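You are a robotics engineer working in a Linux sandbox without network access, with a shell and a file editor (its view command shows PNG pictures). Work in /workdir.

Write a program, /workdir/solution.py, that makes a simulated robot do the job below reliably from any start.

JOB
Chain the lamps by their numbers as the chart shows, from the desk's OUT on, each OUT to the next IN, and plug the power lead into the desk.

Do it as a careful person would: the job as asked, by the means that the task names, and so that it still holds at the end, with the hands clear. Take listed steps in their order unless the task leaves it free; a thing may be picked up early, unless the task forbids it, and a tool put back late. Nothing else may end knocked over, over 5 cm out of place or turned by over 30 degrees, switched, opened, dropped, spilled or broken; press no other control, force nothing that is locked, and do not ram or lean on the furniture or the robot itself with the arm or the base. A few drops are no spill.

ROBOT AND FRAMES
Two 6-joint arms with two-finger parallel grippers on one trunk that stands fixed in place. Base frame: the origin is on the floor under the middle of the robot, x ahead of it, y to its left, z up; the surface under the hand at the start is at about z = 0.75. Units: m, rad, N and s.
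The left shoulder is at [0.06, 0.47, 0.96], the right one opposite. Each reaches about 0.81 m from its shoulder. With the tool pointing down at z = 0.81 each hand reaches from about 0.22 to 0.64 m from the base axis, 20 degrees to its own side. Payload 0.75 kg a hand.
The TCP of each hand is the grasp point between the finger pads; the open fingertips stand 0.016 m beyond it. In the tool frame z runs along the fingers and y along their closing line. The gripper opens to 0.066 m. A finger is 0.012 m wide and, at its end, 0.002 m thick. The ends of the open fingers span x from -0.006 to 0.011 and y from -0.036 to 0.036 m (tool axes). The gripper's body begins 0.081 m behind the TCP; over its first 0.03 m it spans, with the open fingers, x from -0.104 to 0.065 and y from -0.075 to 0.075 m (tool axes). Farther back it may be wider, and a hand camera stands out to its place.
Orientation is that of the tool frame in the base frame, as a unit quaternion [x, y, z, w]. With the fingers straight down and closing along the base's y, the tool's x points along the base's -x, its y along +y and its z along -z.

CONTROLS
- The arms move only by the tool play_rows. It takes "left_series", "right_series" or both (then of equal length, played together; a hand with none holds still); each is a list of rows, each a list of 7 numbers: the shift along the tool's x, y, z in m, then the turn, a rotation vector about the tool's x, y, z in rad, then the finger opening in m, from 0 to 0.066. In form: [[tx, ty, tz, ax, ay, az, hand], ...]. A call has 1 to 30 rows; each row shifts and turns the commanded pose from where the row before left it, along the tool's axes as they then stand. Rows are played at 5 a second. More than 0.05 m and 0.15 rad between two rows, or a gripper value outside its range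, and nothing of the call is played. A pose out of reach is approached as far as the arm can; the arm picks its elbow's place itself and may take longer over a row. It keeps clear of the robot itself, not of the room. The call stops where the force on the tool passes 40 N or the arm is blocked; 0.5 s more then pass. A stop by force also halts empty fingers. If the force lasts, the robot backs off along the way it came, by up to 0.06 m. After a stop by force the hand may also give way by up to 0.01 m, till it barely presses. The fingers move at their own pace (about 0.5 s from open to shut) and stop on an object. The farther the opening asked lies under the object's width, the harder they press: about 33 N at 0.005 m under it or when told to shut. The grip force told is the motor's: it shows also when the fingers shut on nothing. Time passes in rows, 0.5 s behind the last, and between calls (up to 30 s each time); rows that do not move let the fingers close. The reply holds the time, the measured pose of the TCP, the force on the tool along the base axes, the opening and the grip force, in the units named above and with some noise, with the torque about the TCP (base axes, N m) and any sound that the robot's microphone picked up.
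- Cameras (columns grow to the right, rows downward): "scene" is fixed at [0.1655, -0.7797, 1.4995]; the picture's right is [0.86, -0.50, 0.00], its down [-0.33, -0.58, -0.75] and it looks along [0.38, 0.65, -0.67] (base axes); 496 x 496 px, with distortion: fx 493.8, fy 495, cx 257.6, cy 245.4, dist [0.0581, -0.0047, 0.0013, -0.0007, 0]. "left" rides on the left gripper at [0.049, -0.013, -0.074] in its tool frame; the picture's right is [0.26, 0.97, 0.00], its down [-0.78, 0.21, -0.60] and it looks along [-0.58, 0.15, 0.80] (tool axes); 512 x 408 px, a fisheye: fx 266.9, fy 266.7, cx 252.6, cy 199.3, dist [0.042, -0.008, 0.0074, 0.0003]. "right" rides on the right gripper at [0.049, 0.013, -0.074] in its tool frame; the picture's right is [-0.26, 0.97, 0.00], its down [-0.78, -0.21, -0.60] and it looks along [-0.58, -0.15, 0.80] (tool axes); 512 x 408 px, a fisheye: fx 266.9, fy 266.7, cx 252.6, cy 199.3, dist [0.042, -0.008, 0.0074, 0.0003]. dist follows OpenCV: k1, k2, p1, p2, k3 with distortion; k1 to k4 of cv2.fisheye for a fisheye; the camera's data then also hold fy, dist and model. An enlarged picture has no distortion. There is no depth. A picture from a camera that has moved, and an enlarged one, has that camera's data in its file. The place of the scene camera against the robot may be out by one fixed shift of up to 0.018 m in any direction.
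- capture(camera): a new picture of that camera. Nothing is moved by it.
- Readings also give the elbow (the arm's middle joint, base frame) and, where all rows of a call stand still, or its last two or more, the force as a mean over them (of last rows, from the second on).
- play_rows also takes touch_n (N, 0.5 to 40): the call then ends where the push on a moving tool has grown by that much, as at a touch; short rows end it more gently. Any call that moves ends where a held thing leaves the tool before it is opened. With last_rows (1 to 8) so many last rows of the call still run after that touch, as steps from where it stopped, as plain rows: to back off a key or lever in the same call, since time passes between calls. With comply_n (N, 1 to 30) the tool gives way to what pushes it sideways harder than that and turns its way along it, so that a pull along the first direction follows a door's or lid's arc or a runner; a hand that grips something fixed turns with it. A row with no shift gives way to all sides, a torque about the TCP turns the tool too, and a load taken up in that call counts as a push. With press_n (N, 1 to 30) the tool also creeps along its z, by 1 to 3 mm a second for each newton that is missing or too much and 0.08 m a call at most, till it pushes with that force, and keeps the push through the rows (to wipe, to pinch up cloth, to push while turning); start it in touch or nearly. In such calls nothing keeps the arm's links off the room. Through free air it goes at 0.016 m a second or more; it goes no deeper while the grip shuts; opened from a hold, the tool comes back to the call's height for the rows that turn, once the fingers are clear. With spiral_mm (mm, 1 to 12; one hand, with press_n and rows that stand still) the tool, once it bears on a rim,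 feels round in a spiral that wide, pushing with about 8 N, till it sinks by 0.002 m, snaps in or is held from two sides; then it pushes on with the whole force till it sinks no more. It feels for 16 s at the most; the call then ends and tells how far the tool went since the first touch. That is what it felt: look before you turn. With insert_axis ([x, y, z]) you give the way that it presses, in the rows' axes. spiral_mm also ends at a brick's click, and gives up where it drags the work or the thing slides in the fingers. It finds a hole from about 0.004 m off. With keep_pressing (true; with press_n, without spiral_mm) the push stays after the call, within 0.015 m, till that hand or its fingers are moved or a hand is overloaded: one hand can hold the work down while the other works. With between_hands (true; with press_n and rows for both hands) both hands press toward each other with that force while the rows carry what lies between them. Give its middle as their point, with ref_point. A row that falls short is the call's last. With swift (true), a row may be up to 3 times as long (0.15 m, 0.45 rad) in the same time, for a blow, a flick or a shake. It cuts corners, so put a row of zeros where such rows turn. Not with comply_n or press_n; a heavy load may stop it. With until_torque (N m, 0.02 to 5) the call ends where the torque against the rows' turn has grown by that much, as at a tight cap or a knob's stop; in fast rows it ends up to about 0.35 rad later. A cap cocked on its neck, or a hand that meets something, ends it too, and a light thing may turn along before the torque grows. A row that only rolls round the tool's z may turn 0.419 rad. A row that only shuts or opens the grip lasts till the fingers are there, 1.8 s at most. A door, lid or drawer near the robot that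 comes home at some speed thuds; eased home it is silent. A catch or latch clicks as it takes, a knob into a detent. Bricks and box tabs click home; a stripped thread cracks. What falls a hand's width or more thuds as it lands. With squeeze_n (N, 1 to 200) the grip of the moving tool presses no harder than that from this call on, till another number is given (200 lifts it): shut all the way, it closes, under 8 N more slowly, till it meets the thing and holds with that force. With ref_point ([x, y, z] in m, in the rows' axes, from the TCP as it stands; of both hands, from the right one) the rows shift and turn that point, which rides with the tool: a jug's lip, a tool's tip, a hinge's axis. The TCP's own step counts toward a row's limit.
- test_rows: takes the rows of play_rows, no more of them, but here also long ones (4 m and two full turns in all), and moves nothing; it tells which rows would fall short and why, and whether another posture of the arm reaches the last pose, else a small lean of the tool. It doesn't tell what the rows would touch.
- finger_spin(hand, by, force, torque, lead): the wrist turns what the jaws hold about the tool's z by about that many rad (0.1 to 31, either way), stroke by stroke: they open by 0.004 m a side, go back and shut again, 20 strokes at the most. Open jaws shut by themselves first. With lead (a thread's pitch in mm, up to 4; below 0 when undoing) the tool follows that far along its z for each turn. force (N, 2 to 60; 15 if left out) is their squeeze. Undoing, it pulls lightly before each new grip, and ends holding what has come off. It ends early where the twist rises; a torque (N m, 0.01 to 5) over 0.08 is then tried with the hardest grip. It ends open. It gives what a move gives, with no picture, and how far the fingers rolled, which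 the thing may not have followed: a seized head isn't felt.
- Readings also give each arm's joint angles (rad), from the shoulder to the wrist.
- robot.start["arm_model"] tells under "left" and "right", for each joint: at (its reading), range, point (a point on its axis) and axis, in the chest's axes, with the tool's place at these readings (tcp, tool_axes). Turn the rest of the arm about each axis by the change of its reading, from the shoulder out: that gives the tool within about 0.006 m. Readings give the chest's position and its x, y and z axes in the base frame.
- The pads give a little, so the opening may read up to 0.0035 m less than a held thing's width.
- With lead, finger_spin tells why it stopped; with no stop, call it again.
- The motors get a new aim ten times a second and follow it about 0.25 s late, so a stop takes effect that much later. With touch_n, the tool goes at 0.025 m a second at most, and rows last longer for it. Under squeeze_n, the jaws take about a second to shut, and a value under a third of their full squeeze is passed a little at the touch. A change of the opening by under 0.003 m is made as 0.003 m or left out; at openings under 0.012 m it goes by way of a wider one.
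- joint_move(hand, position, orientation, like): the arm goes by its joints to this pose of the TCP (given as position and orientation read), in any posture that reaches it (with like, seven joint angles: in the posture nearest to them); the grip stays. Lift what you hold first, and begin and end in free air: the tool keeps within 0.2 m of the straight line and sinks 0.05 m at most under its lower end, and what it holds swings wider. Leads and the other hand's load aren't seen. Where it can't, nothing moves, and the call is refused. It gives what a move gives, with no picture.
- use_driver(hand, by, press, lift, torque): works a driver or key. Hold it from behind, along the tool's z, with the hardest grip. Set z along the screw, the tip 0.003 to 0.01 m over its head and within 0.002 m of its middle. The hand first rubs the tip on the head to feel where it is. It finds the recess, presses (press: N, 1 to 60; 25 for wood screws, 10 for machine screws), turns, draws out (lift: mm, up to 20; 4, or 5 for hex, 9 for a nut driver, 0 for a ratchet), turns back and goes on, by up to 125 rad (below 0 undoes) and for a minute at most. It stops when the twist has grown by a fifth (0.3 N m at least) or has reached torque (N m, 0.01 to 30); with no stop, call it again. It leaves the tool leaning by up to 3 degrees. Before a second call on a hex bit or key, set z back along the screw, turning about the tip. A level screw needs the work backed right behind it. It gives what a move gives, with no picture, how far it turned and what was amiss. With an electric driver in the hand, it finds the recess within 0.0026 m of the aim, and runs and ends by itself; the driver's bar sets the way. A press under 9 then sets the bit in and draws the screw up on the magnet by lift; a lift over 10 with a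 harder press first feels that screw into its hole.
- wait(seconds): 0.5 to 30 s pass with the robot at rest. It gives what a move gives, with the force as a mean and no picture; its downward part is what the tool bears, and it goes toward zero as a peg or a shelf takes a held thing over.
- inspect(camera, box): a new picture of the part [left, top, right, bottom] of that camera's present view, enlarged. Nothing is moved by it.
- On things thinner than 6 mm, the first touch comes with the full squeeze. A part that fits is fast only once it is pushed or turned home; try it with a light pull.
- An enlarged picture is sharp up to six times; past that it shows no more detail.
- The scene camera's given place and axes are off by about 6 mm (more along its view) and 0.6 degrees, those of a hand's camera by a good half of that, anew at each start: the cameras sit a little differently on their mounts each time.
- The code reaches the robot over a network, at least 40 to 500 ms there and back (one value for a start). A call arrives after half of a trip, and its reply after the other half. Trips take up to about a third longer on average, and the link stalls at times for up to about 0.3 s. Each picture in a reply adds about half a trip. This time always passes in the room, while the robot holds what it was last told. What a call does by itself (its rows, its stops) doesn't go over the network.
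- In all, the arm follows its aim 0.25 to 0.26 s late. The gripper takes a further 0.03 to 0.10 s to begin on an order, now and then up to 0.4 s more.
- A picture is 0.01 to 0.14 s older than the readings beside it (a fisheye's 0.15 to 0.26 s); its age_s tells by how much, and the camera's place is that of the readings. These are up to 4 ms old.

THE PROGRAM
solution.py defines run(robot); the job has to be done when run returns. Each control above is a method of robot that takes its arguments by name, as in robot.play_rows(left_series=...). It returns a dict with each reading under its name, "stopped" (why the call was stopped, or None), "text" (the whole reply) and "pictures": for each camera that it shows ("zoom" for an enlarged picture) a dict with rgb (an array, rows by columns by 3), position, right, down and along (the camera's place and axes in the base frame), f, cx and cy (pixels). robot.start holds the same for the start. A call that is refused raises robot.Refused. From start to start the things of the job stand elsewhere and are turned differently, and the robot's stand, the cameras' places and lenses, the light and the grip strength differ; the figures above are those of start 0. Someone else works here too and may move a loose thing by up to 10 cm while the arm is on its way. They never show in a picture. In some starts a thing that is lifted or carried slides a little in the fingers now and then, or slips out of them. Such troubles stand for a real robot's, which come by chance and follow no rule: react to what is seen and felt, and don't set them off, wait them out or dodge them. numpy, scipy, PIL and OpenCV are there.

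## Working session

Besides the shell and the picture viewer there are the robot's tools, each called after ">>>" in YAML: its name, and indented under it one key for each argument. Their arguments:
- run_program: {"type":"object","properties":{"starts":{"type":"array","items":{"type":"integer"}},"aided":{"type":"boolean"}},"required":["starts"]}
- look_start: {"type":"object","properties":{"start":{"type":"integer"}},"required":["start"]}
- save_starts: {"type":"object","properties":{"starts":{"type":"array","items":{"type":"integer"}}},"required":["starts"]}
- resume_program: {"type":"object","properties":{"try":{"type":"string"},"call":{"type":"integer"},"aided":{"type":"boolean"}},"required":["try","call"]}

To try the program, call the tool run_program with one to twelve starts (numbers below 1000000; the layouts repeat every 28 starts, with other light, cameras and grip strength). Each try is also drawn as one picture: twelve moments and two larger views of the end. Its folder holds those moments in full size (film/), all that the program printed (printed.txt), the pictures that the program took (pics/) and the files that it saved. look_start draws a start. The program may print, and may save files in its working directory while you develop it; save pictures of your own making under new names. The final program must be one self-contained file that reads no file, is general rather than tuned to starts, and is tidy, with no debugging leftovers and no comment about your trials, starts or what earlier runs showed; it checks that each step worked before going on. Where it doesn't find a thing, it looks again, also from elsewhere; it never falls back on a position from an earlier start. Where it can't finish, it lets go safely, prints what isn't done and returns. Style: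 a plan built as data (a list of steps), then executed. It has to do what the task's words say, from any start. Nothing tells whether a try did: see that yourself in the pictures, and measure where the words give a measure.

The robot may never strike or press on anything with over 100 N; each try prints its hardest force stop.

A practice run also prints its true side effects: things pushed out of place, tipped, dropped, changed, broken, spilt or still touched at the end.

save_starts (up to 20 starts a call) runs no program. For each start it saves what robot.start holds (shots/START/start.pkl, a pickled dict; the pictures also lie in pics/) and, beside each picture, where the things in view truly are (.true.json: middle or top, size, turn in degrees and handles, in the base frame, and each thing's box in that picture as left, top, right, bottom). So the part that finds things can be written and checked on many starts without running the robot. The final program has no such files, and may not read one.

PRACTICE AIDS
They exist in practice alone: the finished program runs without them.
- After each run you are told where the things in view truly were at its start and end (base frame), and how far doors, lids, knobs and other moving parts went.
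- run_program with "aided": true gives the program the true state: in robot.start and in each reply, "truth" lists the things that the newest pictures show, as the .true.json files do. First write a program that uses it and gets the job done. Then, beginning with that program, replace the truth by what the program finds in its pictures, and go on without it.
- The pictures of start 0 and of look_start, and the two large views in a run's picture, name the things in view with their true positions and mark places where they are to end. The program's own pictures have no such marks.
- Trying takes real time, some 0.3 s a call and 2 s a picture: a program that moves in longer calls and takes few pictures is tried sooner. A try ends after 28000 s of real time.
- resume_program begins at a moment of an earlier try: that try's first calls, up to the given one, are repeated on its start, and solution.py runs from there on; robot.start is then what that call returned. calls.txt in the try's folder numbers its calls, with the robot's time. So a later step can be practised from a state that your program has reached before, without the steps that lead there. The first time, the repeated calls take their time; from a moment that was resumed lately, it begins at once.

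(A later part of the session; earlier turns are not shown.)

>>> run_program:
  starts: [8,7,5,9,10,11]

```text
start 8: the program ran to its end; ended at 564 s after 547 calls; force stops 0; side effects: none; picture: runs/020_start8/film.png
truly, at the start (base frame, m): yellow lead middle [0.35, 0.067, 0.753]; yellow plug middle [0.444, 0.119, 0.757], turned -76.0 degrees; yellow plug middle [0.457, 0.064, 0.757], turned -76.0 degrees; red lead middle [0.393, -0.066, 0.753]; red plug middle [0.467, 0.012, 0.757], turned -59.0 degrees; red plug middle [0.496, -0.036, 0.757], turned -59.0 degrees; white lead middle [0.4, -0.162, 0.753]; white plug middle [0.492, -0.107, 0.757], turned -74.0 degrees; white plug middle [0.507, -0.161, 0.757], turned -74.0 degrees; blue lead middle [0.389, -0.312, 0.753]; blue plug middle [0.481, -0.257, 0.757], turned -74.0 degrees; blue plug middle [0.496, -0.311, 0.757], turned -74.0 degrees; orange lead middle [0.314, -0.443, 0.753]; orange plug middle [0.398, -0.376, 0.757], turned -67.0 degrees; orange plug middle [0.42, -0.428, 0.757], turned -67.0 degrees; power lead middle [0.44, 0.296, 0.755]
truly, at the end (base frame, m): yellow lead middle [0.444, 0.12, 0.762]; yellow plug middle [0.546, 0.161, 0.774], turned -90.0 degrees; yellow plug middle [0.546, 0.078, 0.774], turned -90.0 degrees; red lead middle [0.455, -0.076, 0.764]; red plug middle [0.546, 0.022, 0.774], turned -89.0 degrees; red plug middle [0.546, -0.177, 0.774], turned -92.0 degrees; white lead middle [0.453, -0.144, 0.762]; white plug middle [0.546, -0.051, 0.774], turned -89.0 degrees; white plug middle [0.546, -0.234, 0.774], turned -91.0 degrees; blue lead middle [0.455, -0.206, 0.765]; blue plug middle [0.546, -0.306, 0.774], turned -91.0 degrees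; orange lead middle [0.444, -0.396, 0.762]; orange plug middle [0.546, -0.362, 0.774], turned -90.0 degrees; orange plug middle [0.546, -0.433, 0.773], turned -90.0 degrees; power lead middle [0.466, 0.29, 0.76]; black plug middle [0.544, 0.231, 0.774], turned -92.0 degrees

start 7: the program ran to its end; ended at 583 s after 512 calls; force stops 0; side effects: none; picture: runs/020_start7/film.png
truly, at the start (base frame, m): yellow lead middle [0.36, 0.245, 0.753]; yellow plug middle [0.465, 0.269, 0.757], turned -92.0 degrees; yellow plug middle [0.463, 0.213, 0.757], turned -92.0 degrees; red lead middle [0.401, 0.123, 0.753]; red plug middle [0.501, 0.162, 0.757], turned -84.0 degrees; red plug middle [0.507, 0.106, 0.757], turned -84.0 degrees; white lead middle [0.39, -0.028, 0.753]; white plug middle [0.484, 0.022, 0.757], turned -77.0 degrees; white plug middle [0.497, -0.033, 0.757], turned -77.0 degrees; blue lead middle [0.362, -0.196, 0.753]; blue plug middle [0.463, -0.158, 0.757], turned -85.0 degrees; blue plug middle [0.468, -0.214, 0.757], turned -85.0 degrees; orange lead middle [0.403, -0.233, 0.754]; orange plug middle [0.502, -0.275, 0.757], turned -128.0 degrees; orange plug middle [0.467, -0.319, 0.757], turned -128.0 degrees; power lead middle [0.438, 0.413, 0.755]
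truly, at the end (base frame, m): yellow lead middle [0.444, 0.219, 0.762]; yellow plug middle [0.546, 0.257, 0.774], turned -90.0 degrees; yellow plug middle [0.546, 0.179, 0.774], turned -90.0 degrees; red lead middle [0.455, 0.023, 0.763]; red plug middle [0.546, 0.122, 0.774], turned -88.0 degrees; red plug middle [0.546, -0.078, 0.774], turned -93.0 degrees; white lead middle [0.453, -0.043, 0.761]; white plug middle [0.546, 0.05, 0.774], turned -89.0 degrees; white plug middle [0.546, -0.134, 0.774], turned -92.0 degrees; blue lead middle [0.457, -0.113, 0.764]; blue plug middle [0.546, -0.006, 0.774], turned -90.0 degrees; blue plug middle [0.546, -0.206, 0.774], turned -91.0 degrees; orange lead middle [0.466, -0.253, 0.767]; orange plug middle [0.546, -0.263, 0.774], turned -90.0 degrees; orange plug middle [0.546, -0.333, 0.774], turned -93.0 degrees; power lead middle [0.466, 0.379, 0.759]

start 5: the program ran to its end; ended at 620 s after 496 calls; force stops 0; side effects: none; picture: runs/020_start5/film.png
truly, at the start (base frame, m): yellow lead middle [0.249, -0.049, 0.758]; yellow plug middle [0.241, 0.065, 0.758], turned -12.0 degrees; yellow plug middle [0.336, 0.026, 0.758], turned -33.0 degrees; red lead middle [0.251, -0.03, 0.753]; red plug middle [0.348, -0.079, 0.757], turned -127.0 degrees; red plug middle [0.324, -0.1, 0.757], turned -119.0 degrees; white lead middle [0.285, -0.133, 0.753]; white plug middle [0.391, -0.149, 0.757], turned -113.0 degrees; white plug middle [0.369, -0.2, 0.757], turned -113.0 degrees; blue lead middle [0.246, -0.264, 0.753]; blue plug middle [0.351, -0.284, 0.757], turned -116.0 degrees; blue plug middle [0.327, -0.335, 0.757], turned -116.0 degrees; orange lead middle [0.275, -0.387, 0.753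]; orange plug middle [0.382, -0.387, 0.757], turned -105.0 degrees; orange plug middle [0.367, -0.441, 0.757], turned -105.0 degrees; power lead middle [0.345, 0.272, 0.755]
truly, at the end (base frame, m): yellow lead middle [0.344, 0.069, 0.762]; yellow plug middle [0.446, 0.107, 0.774], turned -90.0 degrees; yellow plug middle [0.446, 0.028, 0.774], turned -90.0 degrees; red lead middle [0.356, -0.127, 0.764]; red plug middle [0.446, -0.028, 0.774], turned -90.0 degrees; red plug middle [0.447, -0.228, 0.774], turned -90.0 degrees; white lead middle [0.353, -0.194, 0.762]; white plug middle [0.446, -0.101, 0.774], turned -89.0 degrees; white plug middle [0.447, -0.284, 0.774], turned -90.0 degrees; blue lead middle [0.355, -0.255, 0.765]; blue plug middle [0.446, -0.156, 0.774], turned -89.0 degrees; blue plug middle [0.446, -0.355, 0.774], turned -91.0 degrees; orange lead middle [0.344, -0.447, 0.763]; orange plug middle [0.446, -0.412, 0.774], turned -90.0 degrees; orange plug middle [0.446, -0.484, 0.774], turned -92.0 degrees; power lead middle [0.366, 0.229, 0.759]

start 9: the program ran to its end; ended at 674 s after 560 calls; force stops 0; side effects: none; picture: runs/020_start9/film.png
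truly, at the start (base frame, m): yellow lead middle [0.343, 0.064, 0.754]; yellow plug middle [0.423, 0.132, 0.757], turned -66.0 degrees; yellow plug middle [0.45, 0.082, 0.758], turned -67.0 degrees; red lead middle [0.402, 0.011, 0.754]; red plug middle [0.498, -0.027, 0.757], turned -129.0 degrees; red plug middle [0.471, -0.077, 0.757], turned -130.0 degrees; white lead middle [0.346, -0.112, 0.753]; white plug middle [0.452, -0.127, 0.757], turned -113.0 degrees; white plug middle [0.43, -0.179, 0.757], turned -113.0 degrees; blue lead middle [0.319, -0.302, 0.753]; blue plug middle [0.419, -0.262, 0.757], turned -83.0 degrees; blue plug middle [0.426, -0.317, 0.757], turned -83.0 degrees; orange lead middle [0.364, -0.486, 0.753]; orange plug middle [0.462, -0.443, 0.757], turned -81.0 degrees; orange plug middle [0.471, -0.498, 0.757], turned -81.0 degrees; power lead middle [0.438, 0.258, 0.755]
truly, at the end (base frame, m): yellow lead middle [0.462, 0.027, 0.764]; yellow plug middle [0.546, 0.105, 0.774], turned -89.0 degrees; yellow plug middle [0.546, 0.028, 0.774], turned -89.0 degrees; red lead middle [0.46, -0.115, 0.764]; red plug middle [0.546, -0.028, 0.774], turned -90.0 degrees; red plug middle [0.546, -0.228, 0.774], turned -91.0 degrees; white lead middle [0.452, -0.195, 0.763]; white plug middle [0.545, -0.103, 0.774], turned -89.0 degrees; white plug middle [0.546, -0.284, 0.774], turned -91.0 degrees; blue lead middle [0.455, -0.256, 0.764]; blue plug middle [0.546, -0.159, 0.774], turned -89.0 degrees; blue plug middle [0.546, -0.356, 0.774], turned -91.0 degrees; orange lead middle [0.444, -0.453, 0.761]; orange plug middle [0.546, -0.412, 0.774], turned -90.0 degrees; orange plug middle [0.546, -0.496, 0.773], turned -90.0 degrees; power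 lead middle [0.467, 0.229, 0.759]
lamp 3's OUT: the right arm didn't arrive (stopped in row 4 (right hand): the held thing left the tool; the commanded pose is now the measured one)

start 10: the program ran to its end; ended at 704 s after 621 calls; force stops 0; side effects: none; picture: runs/020_start10/film.png
truly, at the start (base frame, m): yellow lead middle [0.376, 0.297, 0.753]; yellow plug middle [0.48, 0.274, 0.757], turned -118.0 degrees; yellow plug middle [0.455, 0.224, 0.757], turned -118.0 degrees; red lead middle [0.382, 0.083, 0.753]; red plug middle [0.464, 0.152, 0.757], turned -65.0 degrees; red plug middle [0.488, 0.102, 0.757], turned -65.0 degrees; white lead middle [0.366, -0.053, 0.753]; white plug middle [0.471, -0.029, 0.757], turned -92.0 degrees; white plug middle [0.469, -0.085, 0.757], turned -92.0 degrees; blue lead middle [0.268, -0.153, 0.75]; blue plug middle [0.366, -0.11, 0.757], turned -81.0 degrees; blue plug middle [0.375, -0.165, 0.757], turned -81.0 degrees; orange lead middle [0.338, -0.322, 0.753]; orange plug middle [0.436, -0.279, 0.757], turned -81.0 degrees; orange plug middle [0.444, -0.334, 0.757], turned -81.0 degrees; power lead middle [0.437, 0.417, 0.755]
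truly, at the end (base frame, m): yellow lead middle [0.444, 0.218, 0.762]; yellow plug middle [0.546, 0.256, 0.774], turned -90.0 degrees; yellow plug middle [0.546, 0.178, 0.774], turned -90.0 degrees; red lead middle [0.455, 0.022, 0.764]; red plug middle [0.546, 0.121, 0.774], turned -88.0 degrees; red plug middle [0.546, -0.078, 0.774], turned -91.0 degrees; white lead middle [0.453, -0.043, 0.762]; white plug middle [0.546, 0.05, 0.774], turned -89.0 degrees; white plug middle [0.546, -0.135, 0.774], turned -90.0 degrees; blue lead middle [0.455, -0.105, 0.765]; blue plug middle [0.546, -0.006, 0.774], turned -90.0 degrees; blue plug middle [0.546, -0.206, 0.774], turned -91.0 degrees; orange lead middle [0.444, -0.302, 0.763]; orange plug middle [0.546, -0.263, 0.774], turned -90.0 degrees; orange plug middle [0.546, -0.342, 0.774], turned -90.0 degrees; power lead middle [0.466, 0.38, 0.758]

start 11: the program ran to its end; ended at 567 s after 586 calls; force stops 1, the hardest at 40 N; side effects: none; picture: runs/020_start11/film.png
truly, at the start (base frame, m): yellow lead middle [0.328, 0.166, 0.753]; yellow plug middle [0.433, 0.143, 0.757], turned -118.0 degrees; yellow plug middle [0.407, 0.094, 0.757], turned -118.0 degrees; red lead middle [0.293, 0.003, 0.753]; red plug middle [0.4, 0.014, 0.757], turned -100.0 degrees; red plug middle [0.39, -0.042, 0.757], turned -100.0 degrees; white lead middle [0.277, -0.206, 0.753]; white plug middle [0.364, -0.143, 0.757], turned -69.0 degrees; white plug middle [0.384, -0.196, 0.757], turned -69.0 degrees; blue lead middle [0.347, -0.296, 0.753]; blue plug middle [0.454, -0.296, 0.757], turned -105.0 degrees; blue plug middle [0.44, -0.35, 0.757], turned -105.0 degrees; orange lead middle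 [0.261, -0.359, 0.753]; orange plug middle [0.366, -0.38, 0.757], turned -117.0 degrees; orange plug middle [0.341, -0.43, 0.757], turned -117.0 degrees; power lead middle [0.394, 0.263, 0.756]
truly, at the end (base frame, m): yellow lead middle [0.394, 0.068, 0.762]; yellow plug middle [0.496, 0.106, 0.774], turned -90.0 degrees; yellow plug middle [0.496, 0.028, 0.774], turned -90.0 degrees; red lead middle [0.431, -0.135, 0.764]; red plug middle [0.495, -0.029, 0.774], turned -87.0 degrees; red plug middle [0.496, -0.227, 0.774], turned -93.0 degrees; white lead middle [0.402, -0.193, 0.762]; white plug middle [0.496, -0.101, 0.774], turned -87.0 degrees; white plug middle [0.496, -0.283, 0.774], turned -93.0 degrees; blue lead middle [0.404, -0.255, 0.764]; blue plug middle [0.496, -0.157, 0.774], turned -89.0 degrees; blue plug middle [0.495, -0.356, 0.774], turned -91.0 degrees; orange lead middle [0.393, -0.446, 0.761]; orange plug middle [0.495, -0.412, 0.774], turned -90.0 degrees; orange plug middle [0.496, -0.483, 0.774], turned -91.0 degrees; power lead middle [0.419, 0.246, 0.76]
lamp 3's IN: the white plug isn't between the fingers
lamp 3's IN: the fingers don't hold the white plug
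```

```bash
cd /workdir; cat > tr.sh <<'E'
for r in "$@"; do echo "== $r"; cut -c1-170 runs/$r/trace.txt | grep -v "lamps \|over \|press\|  see \|slide\|   out \| plan \|fingers True\| False  \| True  \|gaps\|snap\|  spot\|[0-9] HOME.* clicked" | sed 's/ seat.*|.*\( [A-Z]\{4,\}.*\)$/\1/; s/ seat .*//; s/ 757.6 |.* \([-0-9.]*\)$/ h\1/; s/  */ /g'; done
E
sh tr.sh 020_start8 020_start7 020_start5 020_start9 020_start10 020_start11; python3 pu.py 020_start8 020_start7 020_start5 020_start9 020_start10 020_start11 | cut -c1-150 | head -0
```

```text
== 020_start8
 67 74 SLID 560.1 199.1 750.0 | 0.0 0.0 -0.3 True
 78 85 pick left tilt 18 skew 0 along -17 yel(457,124,13,0.99) gap 15.8
 111 120 pick left tilt 30 skew 0 along -17 yel(479,61,-35,0.96) gap 15.8
 135 147 IN THE WAY lamp 1's OUT whi(518,-166,15,0.82) of lamp 2's OUT by 19
 144 156 pick right tilt 18 skew 0 along -17 whi(492,-172,15,0.95) gap 15.8
 150 164 put down 508.7 -223.5 h-12.3
 162 178 pick left tilt 35 skew -22 along -17 red(484,15,9,0.76) gap 15.8
 200 217 pick right tilt 18 skew 0 along -17 red(496,-49,-5,0.92) gap 15.8
 228 246 IN THE WAY lamp 2's OUT blu(487,-261,14,0.92) of lamp 3's OUT by 9
 237 255 pick right tilt 18 skew 0 along -17 blu(487,-262,15,0.97) gap 15.8
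 243 263 put down 487.8 -273.3 h9.6
 256 276 pick right tilt 18 skew 0 along -17 whi(490,-224,-11,0.97) gap 15.8
 307 325 pick right tilt 30 skew 0 along -17 whi(494,-113,33,0.77) gap 15.8
 310 329 slid search, q was 0.69 -0.1 0.0 0.3 | 0.0 -6.0 0.0
 348 365 pick right tilt 18 skew 0 along -17 blu(484,-272,8,0.95) gap 16.0
 379 400 pick right tilt 18 skew 0 along -17 blu(497,-311,-47,0.89) gap 15.8
 411 432 pick right tilt 18 skew 22 along -17 ora(397,-373,44,0.99) gap 16.0
 454 472 SLID 548.7 -471.6 750.0 | 0.0 0.0 -0.6 True
 465 484 pick right tilt 18 skew 0 along -17 ora(443,-454,-45,0.96) gap 15.8
 523 539 pick left tilt 18 skew 0 along -17 bla(486,211,-6,1.00) gap 15.8
== 020_start7
 67 75 SLID 545.6 291.0 750.0 | 0.0 0.0 0.1 True
 69 77 IN THE WAY the desk's OUT red(497,164,8,0.96) of lamp 1's OUT by 13
 78 87 pick left tilt 18 skew 0 along -17 red(483,161,5,0.97) gap 15.8
 84 95 put down 497.3 141.2 h-2.2
 95 106 pick left tilt 18 skew 0 along -17 yel(465,268,-2,0.97) gap 15.8
 126 139 pick left tilt 18 skew 0 along -17 yel(477,194,-20,1.00) gap 15.8
 149 165 IN THE WAY lamp 1's OUT whi(496,-30,12,0.88) of lamp 2's OUT by 41
 158 174 pick right tilt 18 skew 0 along -17 whi(483,-32,13,1.00) gap 15.8
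 164 182 put down 495.5 -110.3 h-22.8
 176 197 pick left tilt 18 skew 0 along -17 red(482,140,-4,1.00) gap 15.8
 201 228 STAGING red(507,108,22,0.82) for [543. -75.5]
 210 242 pick left tilt 18 skew 0 along -17 SNUG red(486,101,20,0.92) gap 15.8
 216 253 put down 349.1 -113.1 h-103.4
 228 272 pick right tilt 26 skew 0 along -17 SNUG red(358,-107,-97,0.95) gap 15.8
 262 310 pick right tilt 18 skew 0 along -17 whi(482,-103,-17,0.95) gap 15.8
 294 346 pick left tilt 35 skew -22 along -17 whi(488,23,13,0.83) gap 16.1
 327 385 pick right tilt 35 skew 0 along -17 blu(466,-155,5,0.95) gap 15.8
 364 424 pick right tilt 18 skew 0 along -17 SNUG blu(473,-223,-37,0.93) gap 16.1
 394 456 pick right tilt 18 skew 0 along -17 ora(497,-275,-64,0.95) gap 16.1
 428 493 pick right tilt 18 skew 0 along -17 ora(458,-322,-57,0.91) gap 15.8
 487 558 pick left tilt 18 skew 0 along -17 bla(470,357,0,1.00) gap 15.8
== 020_start5
 67 90 SLID 454.2 144.5 750.0 | 0.0 0.0 0.2 True
 80 107 pick left tilt 18 skew 0 along -17 SNUG yel(242,74,77,0.86) gap 16.0
 111 146 pick left tilt 18 skew 0 along -17 yel(363,19,-38,0.93) gap 16.0
 134 178 IN THE WAY lamp 1's OUT whi(378,-201,-23,0.88) of lamp 2's OUT by 30
 143 189 pick right tilt 18 skew 0 along -17 whi(378,-202,-22,0.99) gap 16.0
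 149 198 put down 356.3 -225.3 h-37.8
 160 211 pick right tilt 22 skew 0 along -17 SNUG red(355,-84,-36,0.95) gap 16.0
 195 256 pick right tilt 18 skew 0 along -17 SNUG red(335,-114,-41,0.95) gap 16.0
 229 298 pick right tilt 18 skew 0 along -17 SNUG whi(353,-225,-36,0.90) gap 16.0
 261 338 pick right tilt 18 skew 0 along -17 whi(398,-145,32,0.85) gap 16.2
 295 380 pick right tilt 18 skew 0 along -17 SNUG blu(361,-285,-24,0.92) gap 16.0
 328 422 pick right tilt 18 skew 0 along -17 blu(334,-337,-60,0.94) gap 16.0
 362 464 pick right tilt 18 skew 0 along -17 ora(393,-381,-14,1.00) gap 16.0
 405 511 SLID 458.4 -509.8 750.0 | 0.0 0.0 0.5 True
 416 525 pick right tilt 18 skew 0 along -17 ora(400,-448,-3,1.00) gap 16.2
 471 589 pick left tilt 18 skew 0 along -17 bla(396,216,-6,0.98) gap 16.0
== 020_start9
 65 79 pick left tilt 22 skew 0 along -17 yel(432,140,24,0.99) gap 16.1
 96 116 pick left tilt 35 skew 0 along -17 yel(486,65,9,0.98) gap 15.9
 119 145 IN THE WAY lamp 1's OUT whi(438,-180,-23,0.81) of lamp 2's OUT by 16
 128 156 pick right tilt 18 skew 0 along -17 whi(441,-177,-22,0.91) gap 15.9
 134 164 put down 427.6 -191.8 h-30.4
 136 166 STAGING red(502,-30,-42,0.89) for [555. -25.7]
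 146 186 pick left tilt 26 skew 0 along -17 red(497,-25,-44,0.92) gap 15.9
 152 196 put down 345.6 -124.6 h-109.7
 166 218 pick right tilt 35 skew 0 along -17 red(353,-119,-109,0.82) gap 15.9
 199 262 pick right tilt 18 skew 0 along -17 red(483,-78,-28,0.94) gap 15.9
 237 305 pick right tilt 18 skew 0 along -17 whi(426,-188,-28,0.92) gap 15.9
 274 348 SLID 555.9 -126.5 750.0 | 0.0 0.0 0.3 True
 285 362 pick right tilt 26 skew 0 along -10 SNUG whi(464,-117,50,0.75) gap 15.9
 320 404 pick right tilt 18 skew 0 along -17 SNUG blu(444,-206,22,0.82) gap 15.9
 321 407 !! stopped in row 4 (right hand): the held thing left the tool; the commanded pose is now the measured one None []
 321 407 >>> lamp 3's OUT: the right arm didn't arrive (stopped in row 4 (right hand): the held thing left the tool; the commanded pose is now the measured one)
 337 425 pick right tilt 18 skew 0 along -17 blu(458,-191,15,0.91) gap 16.1
 369 463 pick right tilt 18 skew 0 along -17 blu(447,-317,-58,0.87) gap 15.9
 408 506 pick right tilt 18 skew 0 along -17 ora(475,-432,10,0.96) gap 15.9
 452 553 SLID 557.8 -521.4 750.0 | 0.0 0.0 0.5 True
 463 566 pick right tilt 18 skew 0 along -17 ora(489,-496,-27,0.97) gap 15.9
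 536 646 pick left tilt 18 skew 0 along -17 bla(481,206,0,0.97) gap 16.1
== 020_start10
 66 77 IN THE WAY the desk's OUT red(473,153,25,0.94) of lamp 1's OUT by 8
 75 86 pick left tilt 18 skew 0 along -17 red(472,155,24,0.93) gap 15.9
 81 95 put down 483.9 141.7 h19.1
 92 107 pick left tilt 18 skew 0 along -17 yel(487,265,-28,0.99) gap 15.9
 140 157 pick left tilt 18 skew 0 along -17 yel(494,194,-10,0.97) gap 15.9
 161 182 IN THE WAY lamp 1's OUT whi(479,-89,-1,0.88) of lamp 2's OUT by 17
 170 191 pick right tilt 18 skew 0 along -17 whi(478,-88,-1,0.99) gap 15.9
 176 199 put down 479.5 -112.1 h-11.7
 188 214 pick left tilt 18 skew 0 along -17 red(481,143,17,0.99) gap 15.9
 252 284 STAGING red(511,92,11,0.90) for [553.9 -81.3]
 261 297 pick left tilt 18 skew 0 along -17 red(490,89,9,0.99) gap 15.9
 267 308 put down 353.1 -106.2 h-101.6
 279 327 pick right tilt 22 skew 0 along -17 red(359,-90,-100,0.90) gap 15.9
 312 366 pick right tilt 18 skew 0 along -17 whi(478,-114,-11,0.97) gap 15.9
 352 415 SLID 555.1 19.5 750.0 | 0.0 0.0 0.1 True
 363 427 pick left tilt 35 skew -22 along -17 SNUG whi(487,-34,1,0.97) gap 15.9
 366 432 slid search, q was 0.64 -0.1 0.0 1.8 | 0.0 -6.0 0.0
 402 472 pick right tilt 35 skew 0 along -17 SNUG blu(444,-47,2,0.86) gap 15.9
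 433 507 pick right tilt 18 skew 0 along -17 blu(392,-179,-76,0.84) gap 15.9
 464 541 pick right tilt 18 skew 0 along -17 ora(446,-276,9,0.96) gap 15.9
 502 580 SLID 555.2 -372.0 750.0 | 0.0 0.0 -0.2 True
 513 593 pick right tilt 18 skew 0 along -17 ora(461,-348,-37,0.96) gap 15.9
 591 675 pick left tilt 18 skew 0 along -17 bla(474,354,-5,1.00) gap 15.9
== 020_start11
 67 66 pick left tilt 18 skew 0 along -17 yel(435,134,-28,0.96) gap 15.7
 106 102 pick left tilt 35 skew 0 along -17 yel(440,68,9,1.00) gap 15.7
 147 141 pick right tilt 30 skew 0 along -17 SNUG red(403,9,-10,0.84) gap 15.7
 186 179 pick right tilt 18 skew 0 along -17 red(441,-63,4,0.88) gap 15.7
 209 201 IN THE WAY lamp 2's OUT blu(456,-307,-15,0.93) of lamp 3's OUT by 9
 218 210 pick right tilt 18 skew 0 along -17 blu(441,-289,-14,0.93) gap 15.7
 224 217 put down 456.3 -319.1 h-20.7
 237 230 pick right tilt 18 skew 0 along -17 whi(387,-192,21,0.93) gap 15.7
 266 257 follow failed white 367.0 -136.3 755.9 | -0.7 1.0 41.4 q 0.32 c 0.21
 266 257 pick right tilt 18 skew 0 along -24 SNUG whi(367,-136,41,0.32) gap 25.2 the white plug isn't between the fingers
 266 257 >>> lamp 3's IN: the white plug isn't between the fingers
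 281 274 pick right tilt 18 skew 0 along -24 SNUG whi(370,-135,65,0.75) gap 2.5 the fingers don't hold the white plug
 281 274 >>> lamp 3's IN: the fingers don't hold the white plug
 295 290 slid search, q was 0.41 0.0 0.0 1.5 | 0.0 0.0 0.0
 295 290 pick right tilt 18 skew 0 along -10 SNUG whi(370,-65,83,0.68) gap 16.5
 298 295 slid search, q was 0.62 -1.6 0.0 -1.0 | 0.0 6.0 -0.0
 302 298 slid search, q was 0.54 -0.1 0.0 1.0 | -0.0 -6.0 0.0
 304 300 slid search, q was 0.55 -1.5 0.0 0.0 | 0.0 0.0 0.0
 306 301 slid search, q was 0.56 0.0 0.0 0.0 | 0.0 0.0 0.0
 308 302 slid search, q was 0.67 1.3 0.0 0.6 | -0.0 -12.0 0.0
 312 306 slid search, q was 0.64 -0.2 0.0 2.1 | -0.0 -12.0 0.0
 320 315 follow failed white 502.8 -96.1 773.4 | -3.2 -1.4 -3.0 q 0.34 c 0.20
 320 315 NOT HOME lamp 3's IN NO CLICK unit 500.7 -128.0 750.0 | 0.0 0.0 -0.0
 335 331 SLID 498.4 -127.2 750.0 | 0.0 0.0 -1.2 True
 344 340 !! stopped in row 1 (right hand): the force on the tool passed its limit at 40 N (the readings are from after the stop); the commanded pose is now the measu
 348 343 pick right tilt 18 skew 0 along -24 SNUG whi(425,-122,47,0.87) gap 16.2
 398 392 pick right tilt 18 skew 0 along -17 blu(442,-310,-22,0.96) gap 15.7
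 429 422 pick right tilt 18 skew 0 along -17 blu(445,-346,-47,0.97) gap 15.7
 467 457 pick right tilt 18 skew 0 along -17 ora(373,-380,-27,0.99) gap 16.0
 501 488 pick right tilt 18 skew 0 along -17 ora(359,-489,-67,0.91) gap 15.7
 555 538 pick left tilt 18 skew 0 along -17 bla(435,195,6,0.98) gap 15.7Exception ignored on flushing sys.stdout:
BrokenPipeError: [Errno 32] Broken pipe
```

```bash
cd /workdir && ls && wc -l src/*.py dev.py && cp -r src src_020 && cat src/a_base.py src/b_hand.py
```

```text
ba.py
ba2.py
ba3.py
ba_init.pkl
ba_out.pkl
bm.pkl
bm.py
bm_prep.py
build.sh
dev.py
e1.py
e10.py
e11.py
e12.py
e13.py
e14.py
e15.py
e16.py
e17.py
e18.py
e19.py
e2.py
e20.py
e3.py
e4.py
e5.py
e6.py
e7.py
e8.py
e9.py
exp.py
exp2.py
exp3.py
exp_ins.py
f1.py
f2.py
k1.py
k2.py
k3.py
k4.py
k5.py
kin.py
lib0.py
m1.py
m2.py
mont.py
off.py
p1.py
pics
pu.py
runs
s1.py
shots
solution.py
src
src_017
src_018
src_019
start0
t1.py
t10.py
t11.py
t12.py
t2.py
t3.py
t4.py
t5.py
t6.py
t7.py
t8.py
t9.py
tb.py
tr.sh
v
vw.py
  263 src/a_base.py
  248 src/b_hand.py
  316 src/c_rig.py
  303 src/d_plugs.py
  183 src/e_dock.py
  528 src/f_job.py
  105 dev.py
 1946 total
"""Chain the lamps from the desk's OUT by their numbers, then plug in the power lead.

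Everything is found with the hand cameras. Lamps, plugs and fingertips are located by
fitting their known outlines to edges in the pictures. The lamps also serve as the gauge
on which each arm learns how far its true pose lies from its readings.
"""
from copy import copy
from dataclasses import dataclass, field, replace
from itertools import product

import cv2
import numpy as np
from scipy.ndimage import gaussian_filter1d, map_coordinates
from scipy.optimize import linear_sum_assignment
from scipy.spatial.transform import Rotation

MM = 0.001
DEG = np.pi / 180
X, Y, Z = np.eye(3)
BENCH = 0.75
WIDE_OPEN = 66 * MM


class Failure(Exception):
    """A step didn't work; the message says why."""


# ---------------------------------------------------------------- geometry

def turn(vector):
    return cv2.Rodrigues(np.asarray(vector, float))[0]


def frame(position=(0, 0, 0), rotation=np.eye(3)):
    pose = np.eye(4)
    pose[:3, :3], pose[:3, 3] = rotation, position
    return pose


def motion(six):
    """The pose of a shift and a rotation vector."""
    return frame(six[:3], turn(six[3:]))


def inverse(pose):
    return frame(-pose[:3, :3].T @ pose[:3, 3], pose[:3, :3].T)


def between(first, second):
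    """Shift and rotation vector from one pose to another, in the axes of the first."""
    pose = inverse(first) @ second
    return np.r_[pose[:3, 3], Rotation.from_matrix(pose[:3, :3]).as_rotvec()]


def place(pose, points):
    return np.asarray(points) @ pose[:3, :3].T + pose[:3, 3]


def shifted(pose, shift):
    return frame(pose[:3, 3] + shift, pose[:3, :3])


def level(position, yaw=0.0):
    return frame(position, turn(Z * yaw))


def heading(pose):
    return np.arctan2(pose[1, 0], pose[0, 0])


def pointing(position, tilt, yaw=0.0):
    """A tool pose with the fingers down, leaning ahead by tilt, turned about z by yaw."""
    return frame(position, turn(Z * yaw) @ turn(-Y * tilt) @ np.diag([-1.0, 1.0, -1.0]))


def unit_vector(vector):
    return vector / np.linalg.norm(vector, axis=-1, keepdims=True)


def corners(low, high):
    return np.array(list(product(*zip(low, high))))


def lattice(*halves, step=1.0):
    """Points of a grid round the origin; its half sizes and its step are in millimetres."""
    return np.array(list(product(*[np.arange(-half, half + step / 2, step) for half in halves]))) * MM


def pierces(eye, points, low, high):
    """Which of the lines from the eye through the points pass through a box."""
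    steps = (np.array([low, high])[:, None] - eye) / (points - eye + 1e-12)
    return steps.min(axis=0).max(axis=1) < steps.max(axis=0).min(axis=1)


# ---------------------------------------------------------------- pictures

def sample(image, pixels):
    """Interpolated values of a one-channel image at pixels given as column, row."""
    return map_coordinates(image, [pixels[..., 1], pixels[..., 0]], order=1, mode="nearest")


class View:
    """A picture with the pose of its camera and of the tool that carries it."""

    def __init__(self, picture):
        self.rgb = np.asarray(picture["rgb"], np.float32)
        self.grey = self.rgb.mean(axis=2)
        self.size = np.array(self.grey.shape[::-1])
        self.focal = np.array([picture["f"], picture.get("fy", picture["f"])])
        self.centre = np.array([picture["cx"], picture["cy"]])
        self.fisheye = np.array(picture["dist"]) if picture.get("model") == "fisheye" else None
        axes = np.column_stack([picture[name] for name in ("right", "down", "along")])
        self.pose = frame(picture["position"], Rotation.from_matrix(axes).as_matrix())
        self.joints = self.tool = self.blocked = None

    @property
    def eye(self):
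        return self.pose[:3, 3]

    def project(self, points):
        local = place(inverse(self.pose), points)
        across, depth = local[..., :2], local[..., 2:]
        if self.fisheye is None:
            return across / np.maximum(depth, MM) * self.focal + self.centre
        radius = np.maximum(np.linalg.norm(across, axis=-1, keepdims=True), 1e-9)
        angle = np.arctan2(radius, depth)
        bent = angle * np.polyval(np.r_[self.fisheye[::-1], 1], angle ** 2)
        return across / radius * bent * self.focal + self.centre

    def on_level(self, pixels, height):
        """Where the rays through these pixels meet a level plane."""
        across = (np.asarray(pixels, float) - self.centre) / self.focal
        if self.fisheye is not None:
            across = cv2.fisheye.undistortPoints(across[None], np.eye(3), self.fisheye)[0]
        rays = np.c_[across, np.ones(len(across))] @ self.pose[:3, :3].T
        return self.eye + rays * ((height - self.eye[2]) / np.minimum(rays[:, 2:], -1e-3))

    def shows(self, pixels, border=4):
        """Which pixels lie in the picture and not behind a finger."""
        inside = np.all((pixels > border) & (pixels < self.size - 1 - border), axis=-1)
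        return inside & (sample(self.blocked, pixels) == 0)

    def outline(self, points):
        """Mask of the convex body that has these corners."""
        mask = np.zeros(self.grey.shape, np.uint8)
        pixels = np.clip(self.project(points), -4000, 4000)
        cv2.fillConvexPoly(mask, cv2.convexHull(np.round(pixels).astype(np.int32)), 1)
        return mask


# ---------------------------------------------------------------- fitting outlines to edges
# An outline is an array with one row for each sample: its point, the edge's direction
# there, the direction in which the image's value is to fall, and 1 if any change will do.

def segment(start, end, falling, count, span=0.75):
    start, end = np.asarray(start, float), np.asarray(end, float)
    shares = 0.5 + np.linspace(-span, span, count)[:, None] / 2
    rest = np.r_[unit_vector(end - start), falling, 0]
    return np.c_[start + (end - start) * shares, np.tile(rest, (count, 1))]


def rectangle(centre, first, second, sign=1, count=5):
    """A rectangle with these half sides, bright inside (sign 1) or dark inside (-1)."""
    sides = ((first, second), (-first, second), (second, first), (-second, first))
    return np.vstack([segment(centre + out - along, centre + out + along,
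                              sign * unit_vector(out), count) for out, along in sides])


def edge_normals(view, pose, edges):
    """Pixels of an outline's samples, their normals, and the pixels a millimetre along these."""
    pixels = view.project(place(pose, edges[:, :3]))
    tangent = view.project(place(pose, edges[:, :3] + edges[:, 3:6] * MM)) - pixels
    falling = view.project(place(pose, edges[:, :3] + edges[:, 6:9] * MM)) - pixels
    normals = unit_vector(np.c_[-tangent[:, 1], tangent[:, 0]] + 1e-12)
    scale = np.sum(normals * falling, axis=1)
    return pixels, normals * np.sign(scale)[:, None], np.abs(scale)


def find_edges(view, image, pixels, normals, any_change, reach, least):
    """The steepest fall of the image along each normal, and whether it is a clear one."""
    extent = np.ceil(reach.max()) + 3
    offsets = np.arange(-extent, extent + 0.1, 0.5)
    lines = pixels[:, None] + normals[:, None] * offsets[:, None]

    def falls(layer):
        return -2 * gaussian_filter1d(sample(layer, lines), 1.6, axis=1, order=1)

    fall = falls(image)
    if any_change.any():
        change = np.linalg.norm([falls(view.rgb[..., layer]) for layer in range(3)], axis=0) / 1.5
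        fall[any_change] = change[any_change]
    nearness = 1 - 0.3 * (offsets / reach[:, None]) ** 2
    best = np.where(np.abs(offsets) <= reach[:, None], fall * nearness, -1e3).argmax(axis=1)
    before, peak, after = (fall[np.arange(len(best)), best + step] for step in (-1, 0, 1))
    bend = np.minimum(before - 2 * peak + after, -1e-6)
    found = offsets[best] + 0.5 * np.clip(0.5 * (before - after) / bend, -1, 1)
    clear = (peak > least) & (peak >= before - 0.3) & (peak >= after - 0.3)
    return pixels + normals * found[:, None], clear


def best_shift(view, image, pose, edges, shifts, depth=1.5 * MM, enough=50, toll=0.0):
    """The pose, among some shifted ones, whose outline shows most contrast, and that contrast.

    Each millimetre of shift costs the toll.
    """
    points = place(pose, edges[:, :3])[None] + shifts[:, None]
    across = edges[:, 6:9] @ pose[:3, :3].T * depth
    high, low = view.project(points - across), view.project(points + across)
    contrast = sample(image, high) - sample(image, low)
    if edges[:, 9].any():
        change = [sample(layer, high) - sample(layer, low) for layer in view.rgb.transpose(2, 0, 1)]
        contrast = np.where(edges[:, 9], np.linalg.norm(change, axis=0) / 1.5, contrast)
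    contrast = np.clip(contrast / enough, -1, 1) * (view.shows(high) & view.shows(low))
    scores = contrast.mean(axis=1) - toll * np.linalg.norm(shifts, axis=1) / MM
    return shifted(pose, shifts[scores.argmax()]), scores.max()


@dataclass
class Fit:
    pose: np.ndarray
    edges: np.ndarray
    agreeing: np.ndarray    # which samples lie on an edge
    visible: np.ndarray     # which samples the picture could show
    weights: np.ndarray     # the picture alone asks for weights @ between(pose, x) = target
    target: np.ndarray

    @property
    def share(self):
        return self.agreeing.sum() / max(self.visible.sum(), 1)


def fit_outline(view, image, pose, outline, spread, reaches, prior=None, least=4.0):
    """Refine a pose till outline(pose) lies on the image's edges.

    spread gives the standard deviations round the prior pose, along and about its axes;
    reaches gives, round by round, how many millimetres off an edge is looked for.
    """
    prior = pose if prior is None else prior
    stiffness = np.diag(1 / np.asarray(spread, float))
    for reach in reaches:
        edges = outline(pose)
        pixels, normals, scale = edge_normals(view, pose, edges)
        visible = view.shows(pixels) & (scale > 0.25)
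        window = np.clip(scale * reach, 1.5, 40)
        found, clear = find_edges(view, image, pixels, normals, edges[:, 9] > 0, window, least)
        noise = np.maximum(0.6, 0.2 * scale)
        for _ in range(3):
            points = edges[:, :3]
            pixels = view.project(place(pose, points))
            miss = np.sum((found - pixels) * normals, axis=1)
            slope = np.column_stack([
                np.sum((view.project(place(pose, points + axis * 1e-5)) - pixels) * normals, axis=1)
                for axis in (X, Y, Z)]) / 1e-5
            trust = (visible & clear) / (1 + (miss / (0.4 * window)) ** 2) / noise
            rows = np.c_[slope, np.cross(points, slope)] * trust[:, None]
            change = np.linalg.lstsq(np.vstack([rows, stiffness]),
                                     np.r_[miss * trust, -stiffness @ between(prior, pose)],
                                     rcond=None)[0]
            pose = pose @ motion(change)
    basis, weights = np.linalg.qr(rows)
    agreeing = visible & clear & (np.abs(miss) < np.maximum(1.0, 0.5 * scale))
    return Fit(pose, edges, agreeing, visible, weights, basis.T @ (miss * trust - rows @ change))


# ---------------------------------------------------------------- a hand and its arm

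MOVING_JOINTS = [0, 1, 3, 4, 5, 6]
FINGER_END = 16 * MM
FINGER_SPAN = (-1.1 * MM, 9.2 * MM)     # along the tool's x, at the finger's end
FINGER_TAPER = (-0.19, 0.23, 0.34)      # growth ahead, behind and outward, up from its end
FINGER_SPLAY = 0.1                      # how its inner face draws back, up from its end
GRIPPER_HULL = np.vstack([corners((-23, -75, -111), (23, 75, -81)),        # the fingers' rail
                          corners((-104, -25, -125), (-60, 25, -81)),      # the bracket ahead
                          corners((35, -28, -95), (65, 28, -62))]) * MM    # the camera
# How far a joint's aim may lie from the joint before friction lets it move: middle, half width.
SLACK_MIDDLE = np.array([0.0, -8.0, 3.8, -2.0, -3.0, 0.0]) * 1e-3
SLACK_HALF = np.array([2.5, 14.3, 7.3, 2.5, 3.5, 2.0]) * 1e-3
JOINT_STIFFNESS = np.array([65.0, 250.0, 350.0, 48.0, 150.0, 15.0])     # N m a radian
LONGEST_LAG = 74 * MM       # the arm counts as blocked when its aim leads by more


def finger_outline(opening):
    (ahead, behind), (lead, trail, flare) = FINGER_SPAN, FINGER_TAPER
    parts = []
    for side in (1, -1):
        front = np.array([ahead, side * opening / 2, FINGER_END])
        back = np.array([behind, side * opening / 2, FINGER_END])
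        parts += [segment(front, back, -Z, 6, 0.6),
                  segment(front, front + np.array([lead, 0, -1]) * 24 * MM, side * Y, 8),
                  segment(back, back + np.array([trail, side * flare, -1]) * 24 * MM, -X, 8)]
    return np.vstack(parts)


def finger_body(opening, side, length, margin):
    """Corners of a finger's sections from its end up, grown by a margin."""
    (ahead, behind), (lead, trail, flare) = FINGER_SPAN, FINGER_TAPER
    sections = []
    for up in np.linspace(0, length, 6):
        low = (ahead + lead * up - margin, opening / 2 + FINGER_SPLAY * up - margin,
               FINGER_END - up)
        high = (behind + trail * up + margin, opening / 2 + flare * up + margin,
                FINGER_END - up + margin)
        sections.append(corners(low, high) * (1, side, 1))
    return np.vstack(sections)


class Hand:
    """One arm. Its methods take and give true poses, as far as it has learnt them."""

    def __init__(self, robot, name):
        self.robot, self.name = robot, name
        self.side = 1 if name == "left" else -1
        start, model = robot.start, robot.start["arm_model"][name]
        chest = frame(start["chest position"], np.array(start["chest axes"]).T)
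        self.rest = np.array(model["at"])[MOVING_JOINTS]
        self.limits = np.array(model["range"])[MOVING_JOINTS].T
        self.pivots = place(chest, np.array(model["point"])[MOVING_JOINTS])
        self.axes = unit_vector(np.array(model["axis"])[MOVING_JOINTS]) @ chest[:3, :3].T
        axes = Rotation.from_matrix(np.array(model["tool_axes"]).T).as_matrix()
        self.rest_pose = chest @ frame(model["tcp"], axes)
        self.camera_view = View(start["pictures"][name])
        self.given_mount = inverse(self.rest_pose) @ self.camera_view.pose
        self.mount = self.given_mount
        self.errors = np.zeros(15)      # joint offsets, tool offset, shift of the arm's foot
        self.aim = self.rest_pose       # the commanded pose
        self.drift = np.zeros(3)        # what a slow approach has learnt to add to the aim
        self.opening = WIDE_OPEN
        self.heard_snap = False
        self.note(start)

    # -- kinematics

    def chain(self, joints):
        """The tool's pose as the motors tell it, and its Jacobian."""
        pose, axes, pivots = np.eye(4), [], []
        for axis, pivot, angle in zip(self.axes, self.pivots, joints - self.rest):
            axes.append(pose[:3, :3] @ axis)
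            pivots.append(place(pose, pivot))
            rotation = turn(axis * angle)
            pose = pose @ frame(pivot - rotation @ pivot, rotation)
        pose = pose @ self.rest_pose
        return pose, np.vstack([np.cross(axes, pose[:3, 3] - pivots).T, np.transpose(axes)])

    def solve(self, pose, joints):
        """Joint angles near the given ones at which the motors tell this pose."""
        for _ in range(40):
            reached, jacobian = self.chain(joints)
            miss = (between(reached, pose).reshape(2, 3) @ reached[:3, :3].T).ravel()
            if np.abs(miss).max() < 1e-5:
                break
            change = np.linalg.solve(jacobian.T @ jacobian + 1e-5 * np.eye(6), jacobian.T @ miss)
            joints = joints + change / max(1.0, np.abs(change).max() / 0.3)
        return joints

    def true_pose(self, joints, errors=None):
        errors = self.errors if errors is None else errors
        return shifted(self.chain(joints + errors[:6])[0] @ motion(errors[6:12]), errors[12:])

    def true_joints(self, pose, joints):
        bare = shifted(pose, -self.errors[12:]) @ inverse(motion(self.errors[6:12]))
        return self.solve(bare, joints + self.errors[:6]) - self.errors[:6]

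    @property
    def pose(self):
        return self.true_pose(self.joints)

    def posture(self, pose):
        """The joint angles for a pose, with the elbow up and the wrist bent down."""
        ahead, aside = pose[:2, 3] - self.pivots[0, :2]
        swing = -self.side * np.arctan2(aside, ahead)
        return self.true_joints(pose, np.array([swing, 0.3, 1.6, 0.0, 0.8, swing]))

    def halfway(self, start, end):
        """For a wide turn, the pose halfway that keeps the wrist from its stops; else nothing."""
        if np.linalg.norm(between(start, end)[3:]) < 120 * DEG:
            return []
        joints = (self.true_joints(start, self.joints) + self.posture(end)) / 2
        return [frame((start[:3, 3] + end[:3, 3]) / 2, self.true_pose(joints)[:3, :3])]

    def ease(self, pose):
        """How well the arm works at a pose: 1 freely, 0 stretched or with its wrist straight."""
        joints = self.posture(pose)
        if np.abs(between(self.true_pose(joints), pose)).max() > MM:
            return -1.0
        elbow, roll, bend = joints[2:5]
        to_limits = np.min([joints - self.limits[0], self.limits[1] - joints])
        return min(1.0, (elbow - 0.4) / 0.7, (bend - 0.1) / 0.2, (1.5 - abs(roll)) / 0.4,
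                   to_limits / 0.25)

    def note(self, reply):
        """Take in the readings of a reply."""
        rotation = Rotation.from_quat(reply[f"{self.name}_orientation"]).as_matrix()
        self.joints = self.solve(frame(reply[f"{self.name}_position"], rotation),
                                 np.array(reply[f"{self.name}_joint angles"])[MOVING_JOINTS])
        self.gap = reply[f"{self.name}_finger_gap"]
        self.force = np.array(reply[f"{self.name}_contact_force"])
        self.heard_snap |= "snap" in str(reply.get("heard"))

    # -- moving

    def rows_to(self, aims, pace):
        """Rows that lead the aim along straight lines through these poses."""
        rows = []
        for aim in aims:
            whole = between(self.aim, aim)
            count = int(max(1, np.ceil(np.linalg.norm(whole[:3]) / pace),
                            np.ceil(np.linalg.norm(whole[3:]) / 0.12)))
            rows += [[*(turn(-whole[3:] * index / count) @ whole[:3] / count),
                      *(whole[3:] / count), self.opening] for index in range(count)]
            self.aim = aim
        return rows

    def play(self, rows):
        """Play rows; tells why they fell short or were stopped, or None."""
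        for first in range(0, len(rows), 30):
            series = [[float(value) for value in row] for row in rows[first:first + 30]]
            reply = self.robot.play_rows(**{f"{self.name}_series": series})
            self.note(reply)
            if reply["stopped"] or "out of reach" in reply["text"]:
                self.aim = self.chain(self.joints)[0]
                return reply["stopped"] or "out of reach"
        return None

    @staticmethod
    def lead(goal, start):
        """Joint aims that bring the joints from start to goal against their friction."""
        return goal + SLACK_MIDDLE + SLACK_HALF * np.tanh((goal - start) / 1.2e-3)

    def move(self, *poses, pace=0.04):
        """Go through the poses along straight lines."""
        aims, joints, last = [], self.joints, self.pose
        for pose in poses:
            whole = between(last, pose)
            for share in np.linspace(0.2, 1, 5):
                before, joints = joints, self.true_joints(last @ motion(whole * share), joints)
            aims.append(self.chain(self.lead(joints, before))[0])
            last = pose
        self.drift = np.zeros(3)
        stopped = self.play(self.rows_to(aims, pace))
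        if stopped:
            raise Failure(f"the {self.name} arm didn't arrive ({stopped})")

    def aim_for(self, pose, force=None, point=None):
        """The aim at which the tool rests at a pose, pushing with a force at a point."""
        goal = self.true_joints(pose, self.joints)
        if force is None:
            return shifted(self.chain(self.lead(goal, self.joints))[0], self.drift)
        start = self.true_joints(shifted(pose, -0.01 * unit_vector(force)), goal)
        torques = self.chain(goal)[1].T @ np.r_[force, np.cross(point - pose[:3, 3], force)]
        return shifted(self.chain(self.lead(goal, start) + torques / JOINT_STIFFNESS)[0], self.drift)

    def glide(self, pose, learn=0.0):
        """A slow, short step; a share of what it misses by is added to the next ones."""
        stopped = self.play(self.rows_to([self.aim_for(pose)], 6 * MM))
        if stopped:
            raise Failure(f"the {self.name} arm didn't arrive ({stopped})")
        self.drift = self.drift + learn * np.clip(pose[:3, 3] - self.pose[:3, 3], -8 * MM, 8 * MM)

    def press(self, pose, contact, force):
        """Push along the x of a contact's frame, and partly sideways if the aim would lead too far."""
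        for share in np.arange(0, 0.71, 0.05):
            push = force * (contact[:3, 0] - share * self.side * contact[:3, 1])
            aim = self.aim_for(pose, push, contact[:3, 3])
            if np.linalg.norm(between(self.chain(self.joints)[0], aim)[:3]) < LONGEST_LAG:
                break
        return self.play(self.rows_to([aim], 6 * MM))

    def relax(self):
        """Stop pushing, without moving."""
        self.play(self.rows_to([self.chain(self.joints + SLACK_MIDDLE)[0]], 10 * MM))

    def grip(self, opening):
        self.opening = opening
        self.play([[0, 0, 0, 0, 0, 0, opening]])

    # -- seeing

    def look(self, point=None, half=110):
        """A whole picture, or an enlarged one of the part round a point."""
        if point is None:
            view = View(self.robot.capture(camera=self.name)["pictures"][self.name])
        else:
            self.camera_view.pose = self.pose @ self.mount
            middle = np.clip(self.camera_view.project(point), half, self.camera_view.size - half)
            box = [int(value) for value in (*(middle - half), *(middle + half))]
            view = View(self.robot.inspect(camera=self.name, box=box)["pictures"]["zoom"])
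        self.joints = view.joints = self.solve(view.pose @ inverse(self.given_mount), self.joints)
        self.locate(view)
        view.blocked = self.finger_mask(view, 1) | self.finger_mask(view, -1)
        return view

    def finger_mask(self, view, side):
        return view.outline(place(view.tool, finger_body(self.gap, side, 70 * MM, 0.7 * MM)))

    def locate(self, view):
        view.tool = self.true_pose(view.joints)
        view.pose = view.tool @ self.mount

    def find_fingers(self):
        """Measure where the camera truly sits against the fingers; tells whether it worked."""
        view = self.look(place(self.pose, (4 * MM, 0, 8 * MM)), half=135)
        view.blocked[:] = 0
        image, edges = 1.5 * np.minimum(view.rgb.max(axis=2), 110), finger_outline(self.gap)
        shifts = lattice(8, 8, 12) @ view.tool[:3, :3].T
        rough = best_shift(view, image, view.tool, edges, shifts, depth=MM)[0]
        fit = fit_outline(view, image, rough, lambda _: edges, [3 * MM] * 3 + [0.2 * DEG] * 3,
                          (1.5, 1, 0.6), prior=view.tool)
        if fit.share > 0.7:
            self.mount = inverse(fit.pose) @ view.pose
        return fit.share > 0.7
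```

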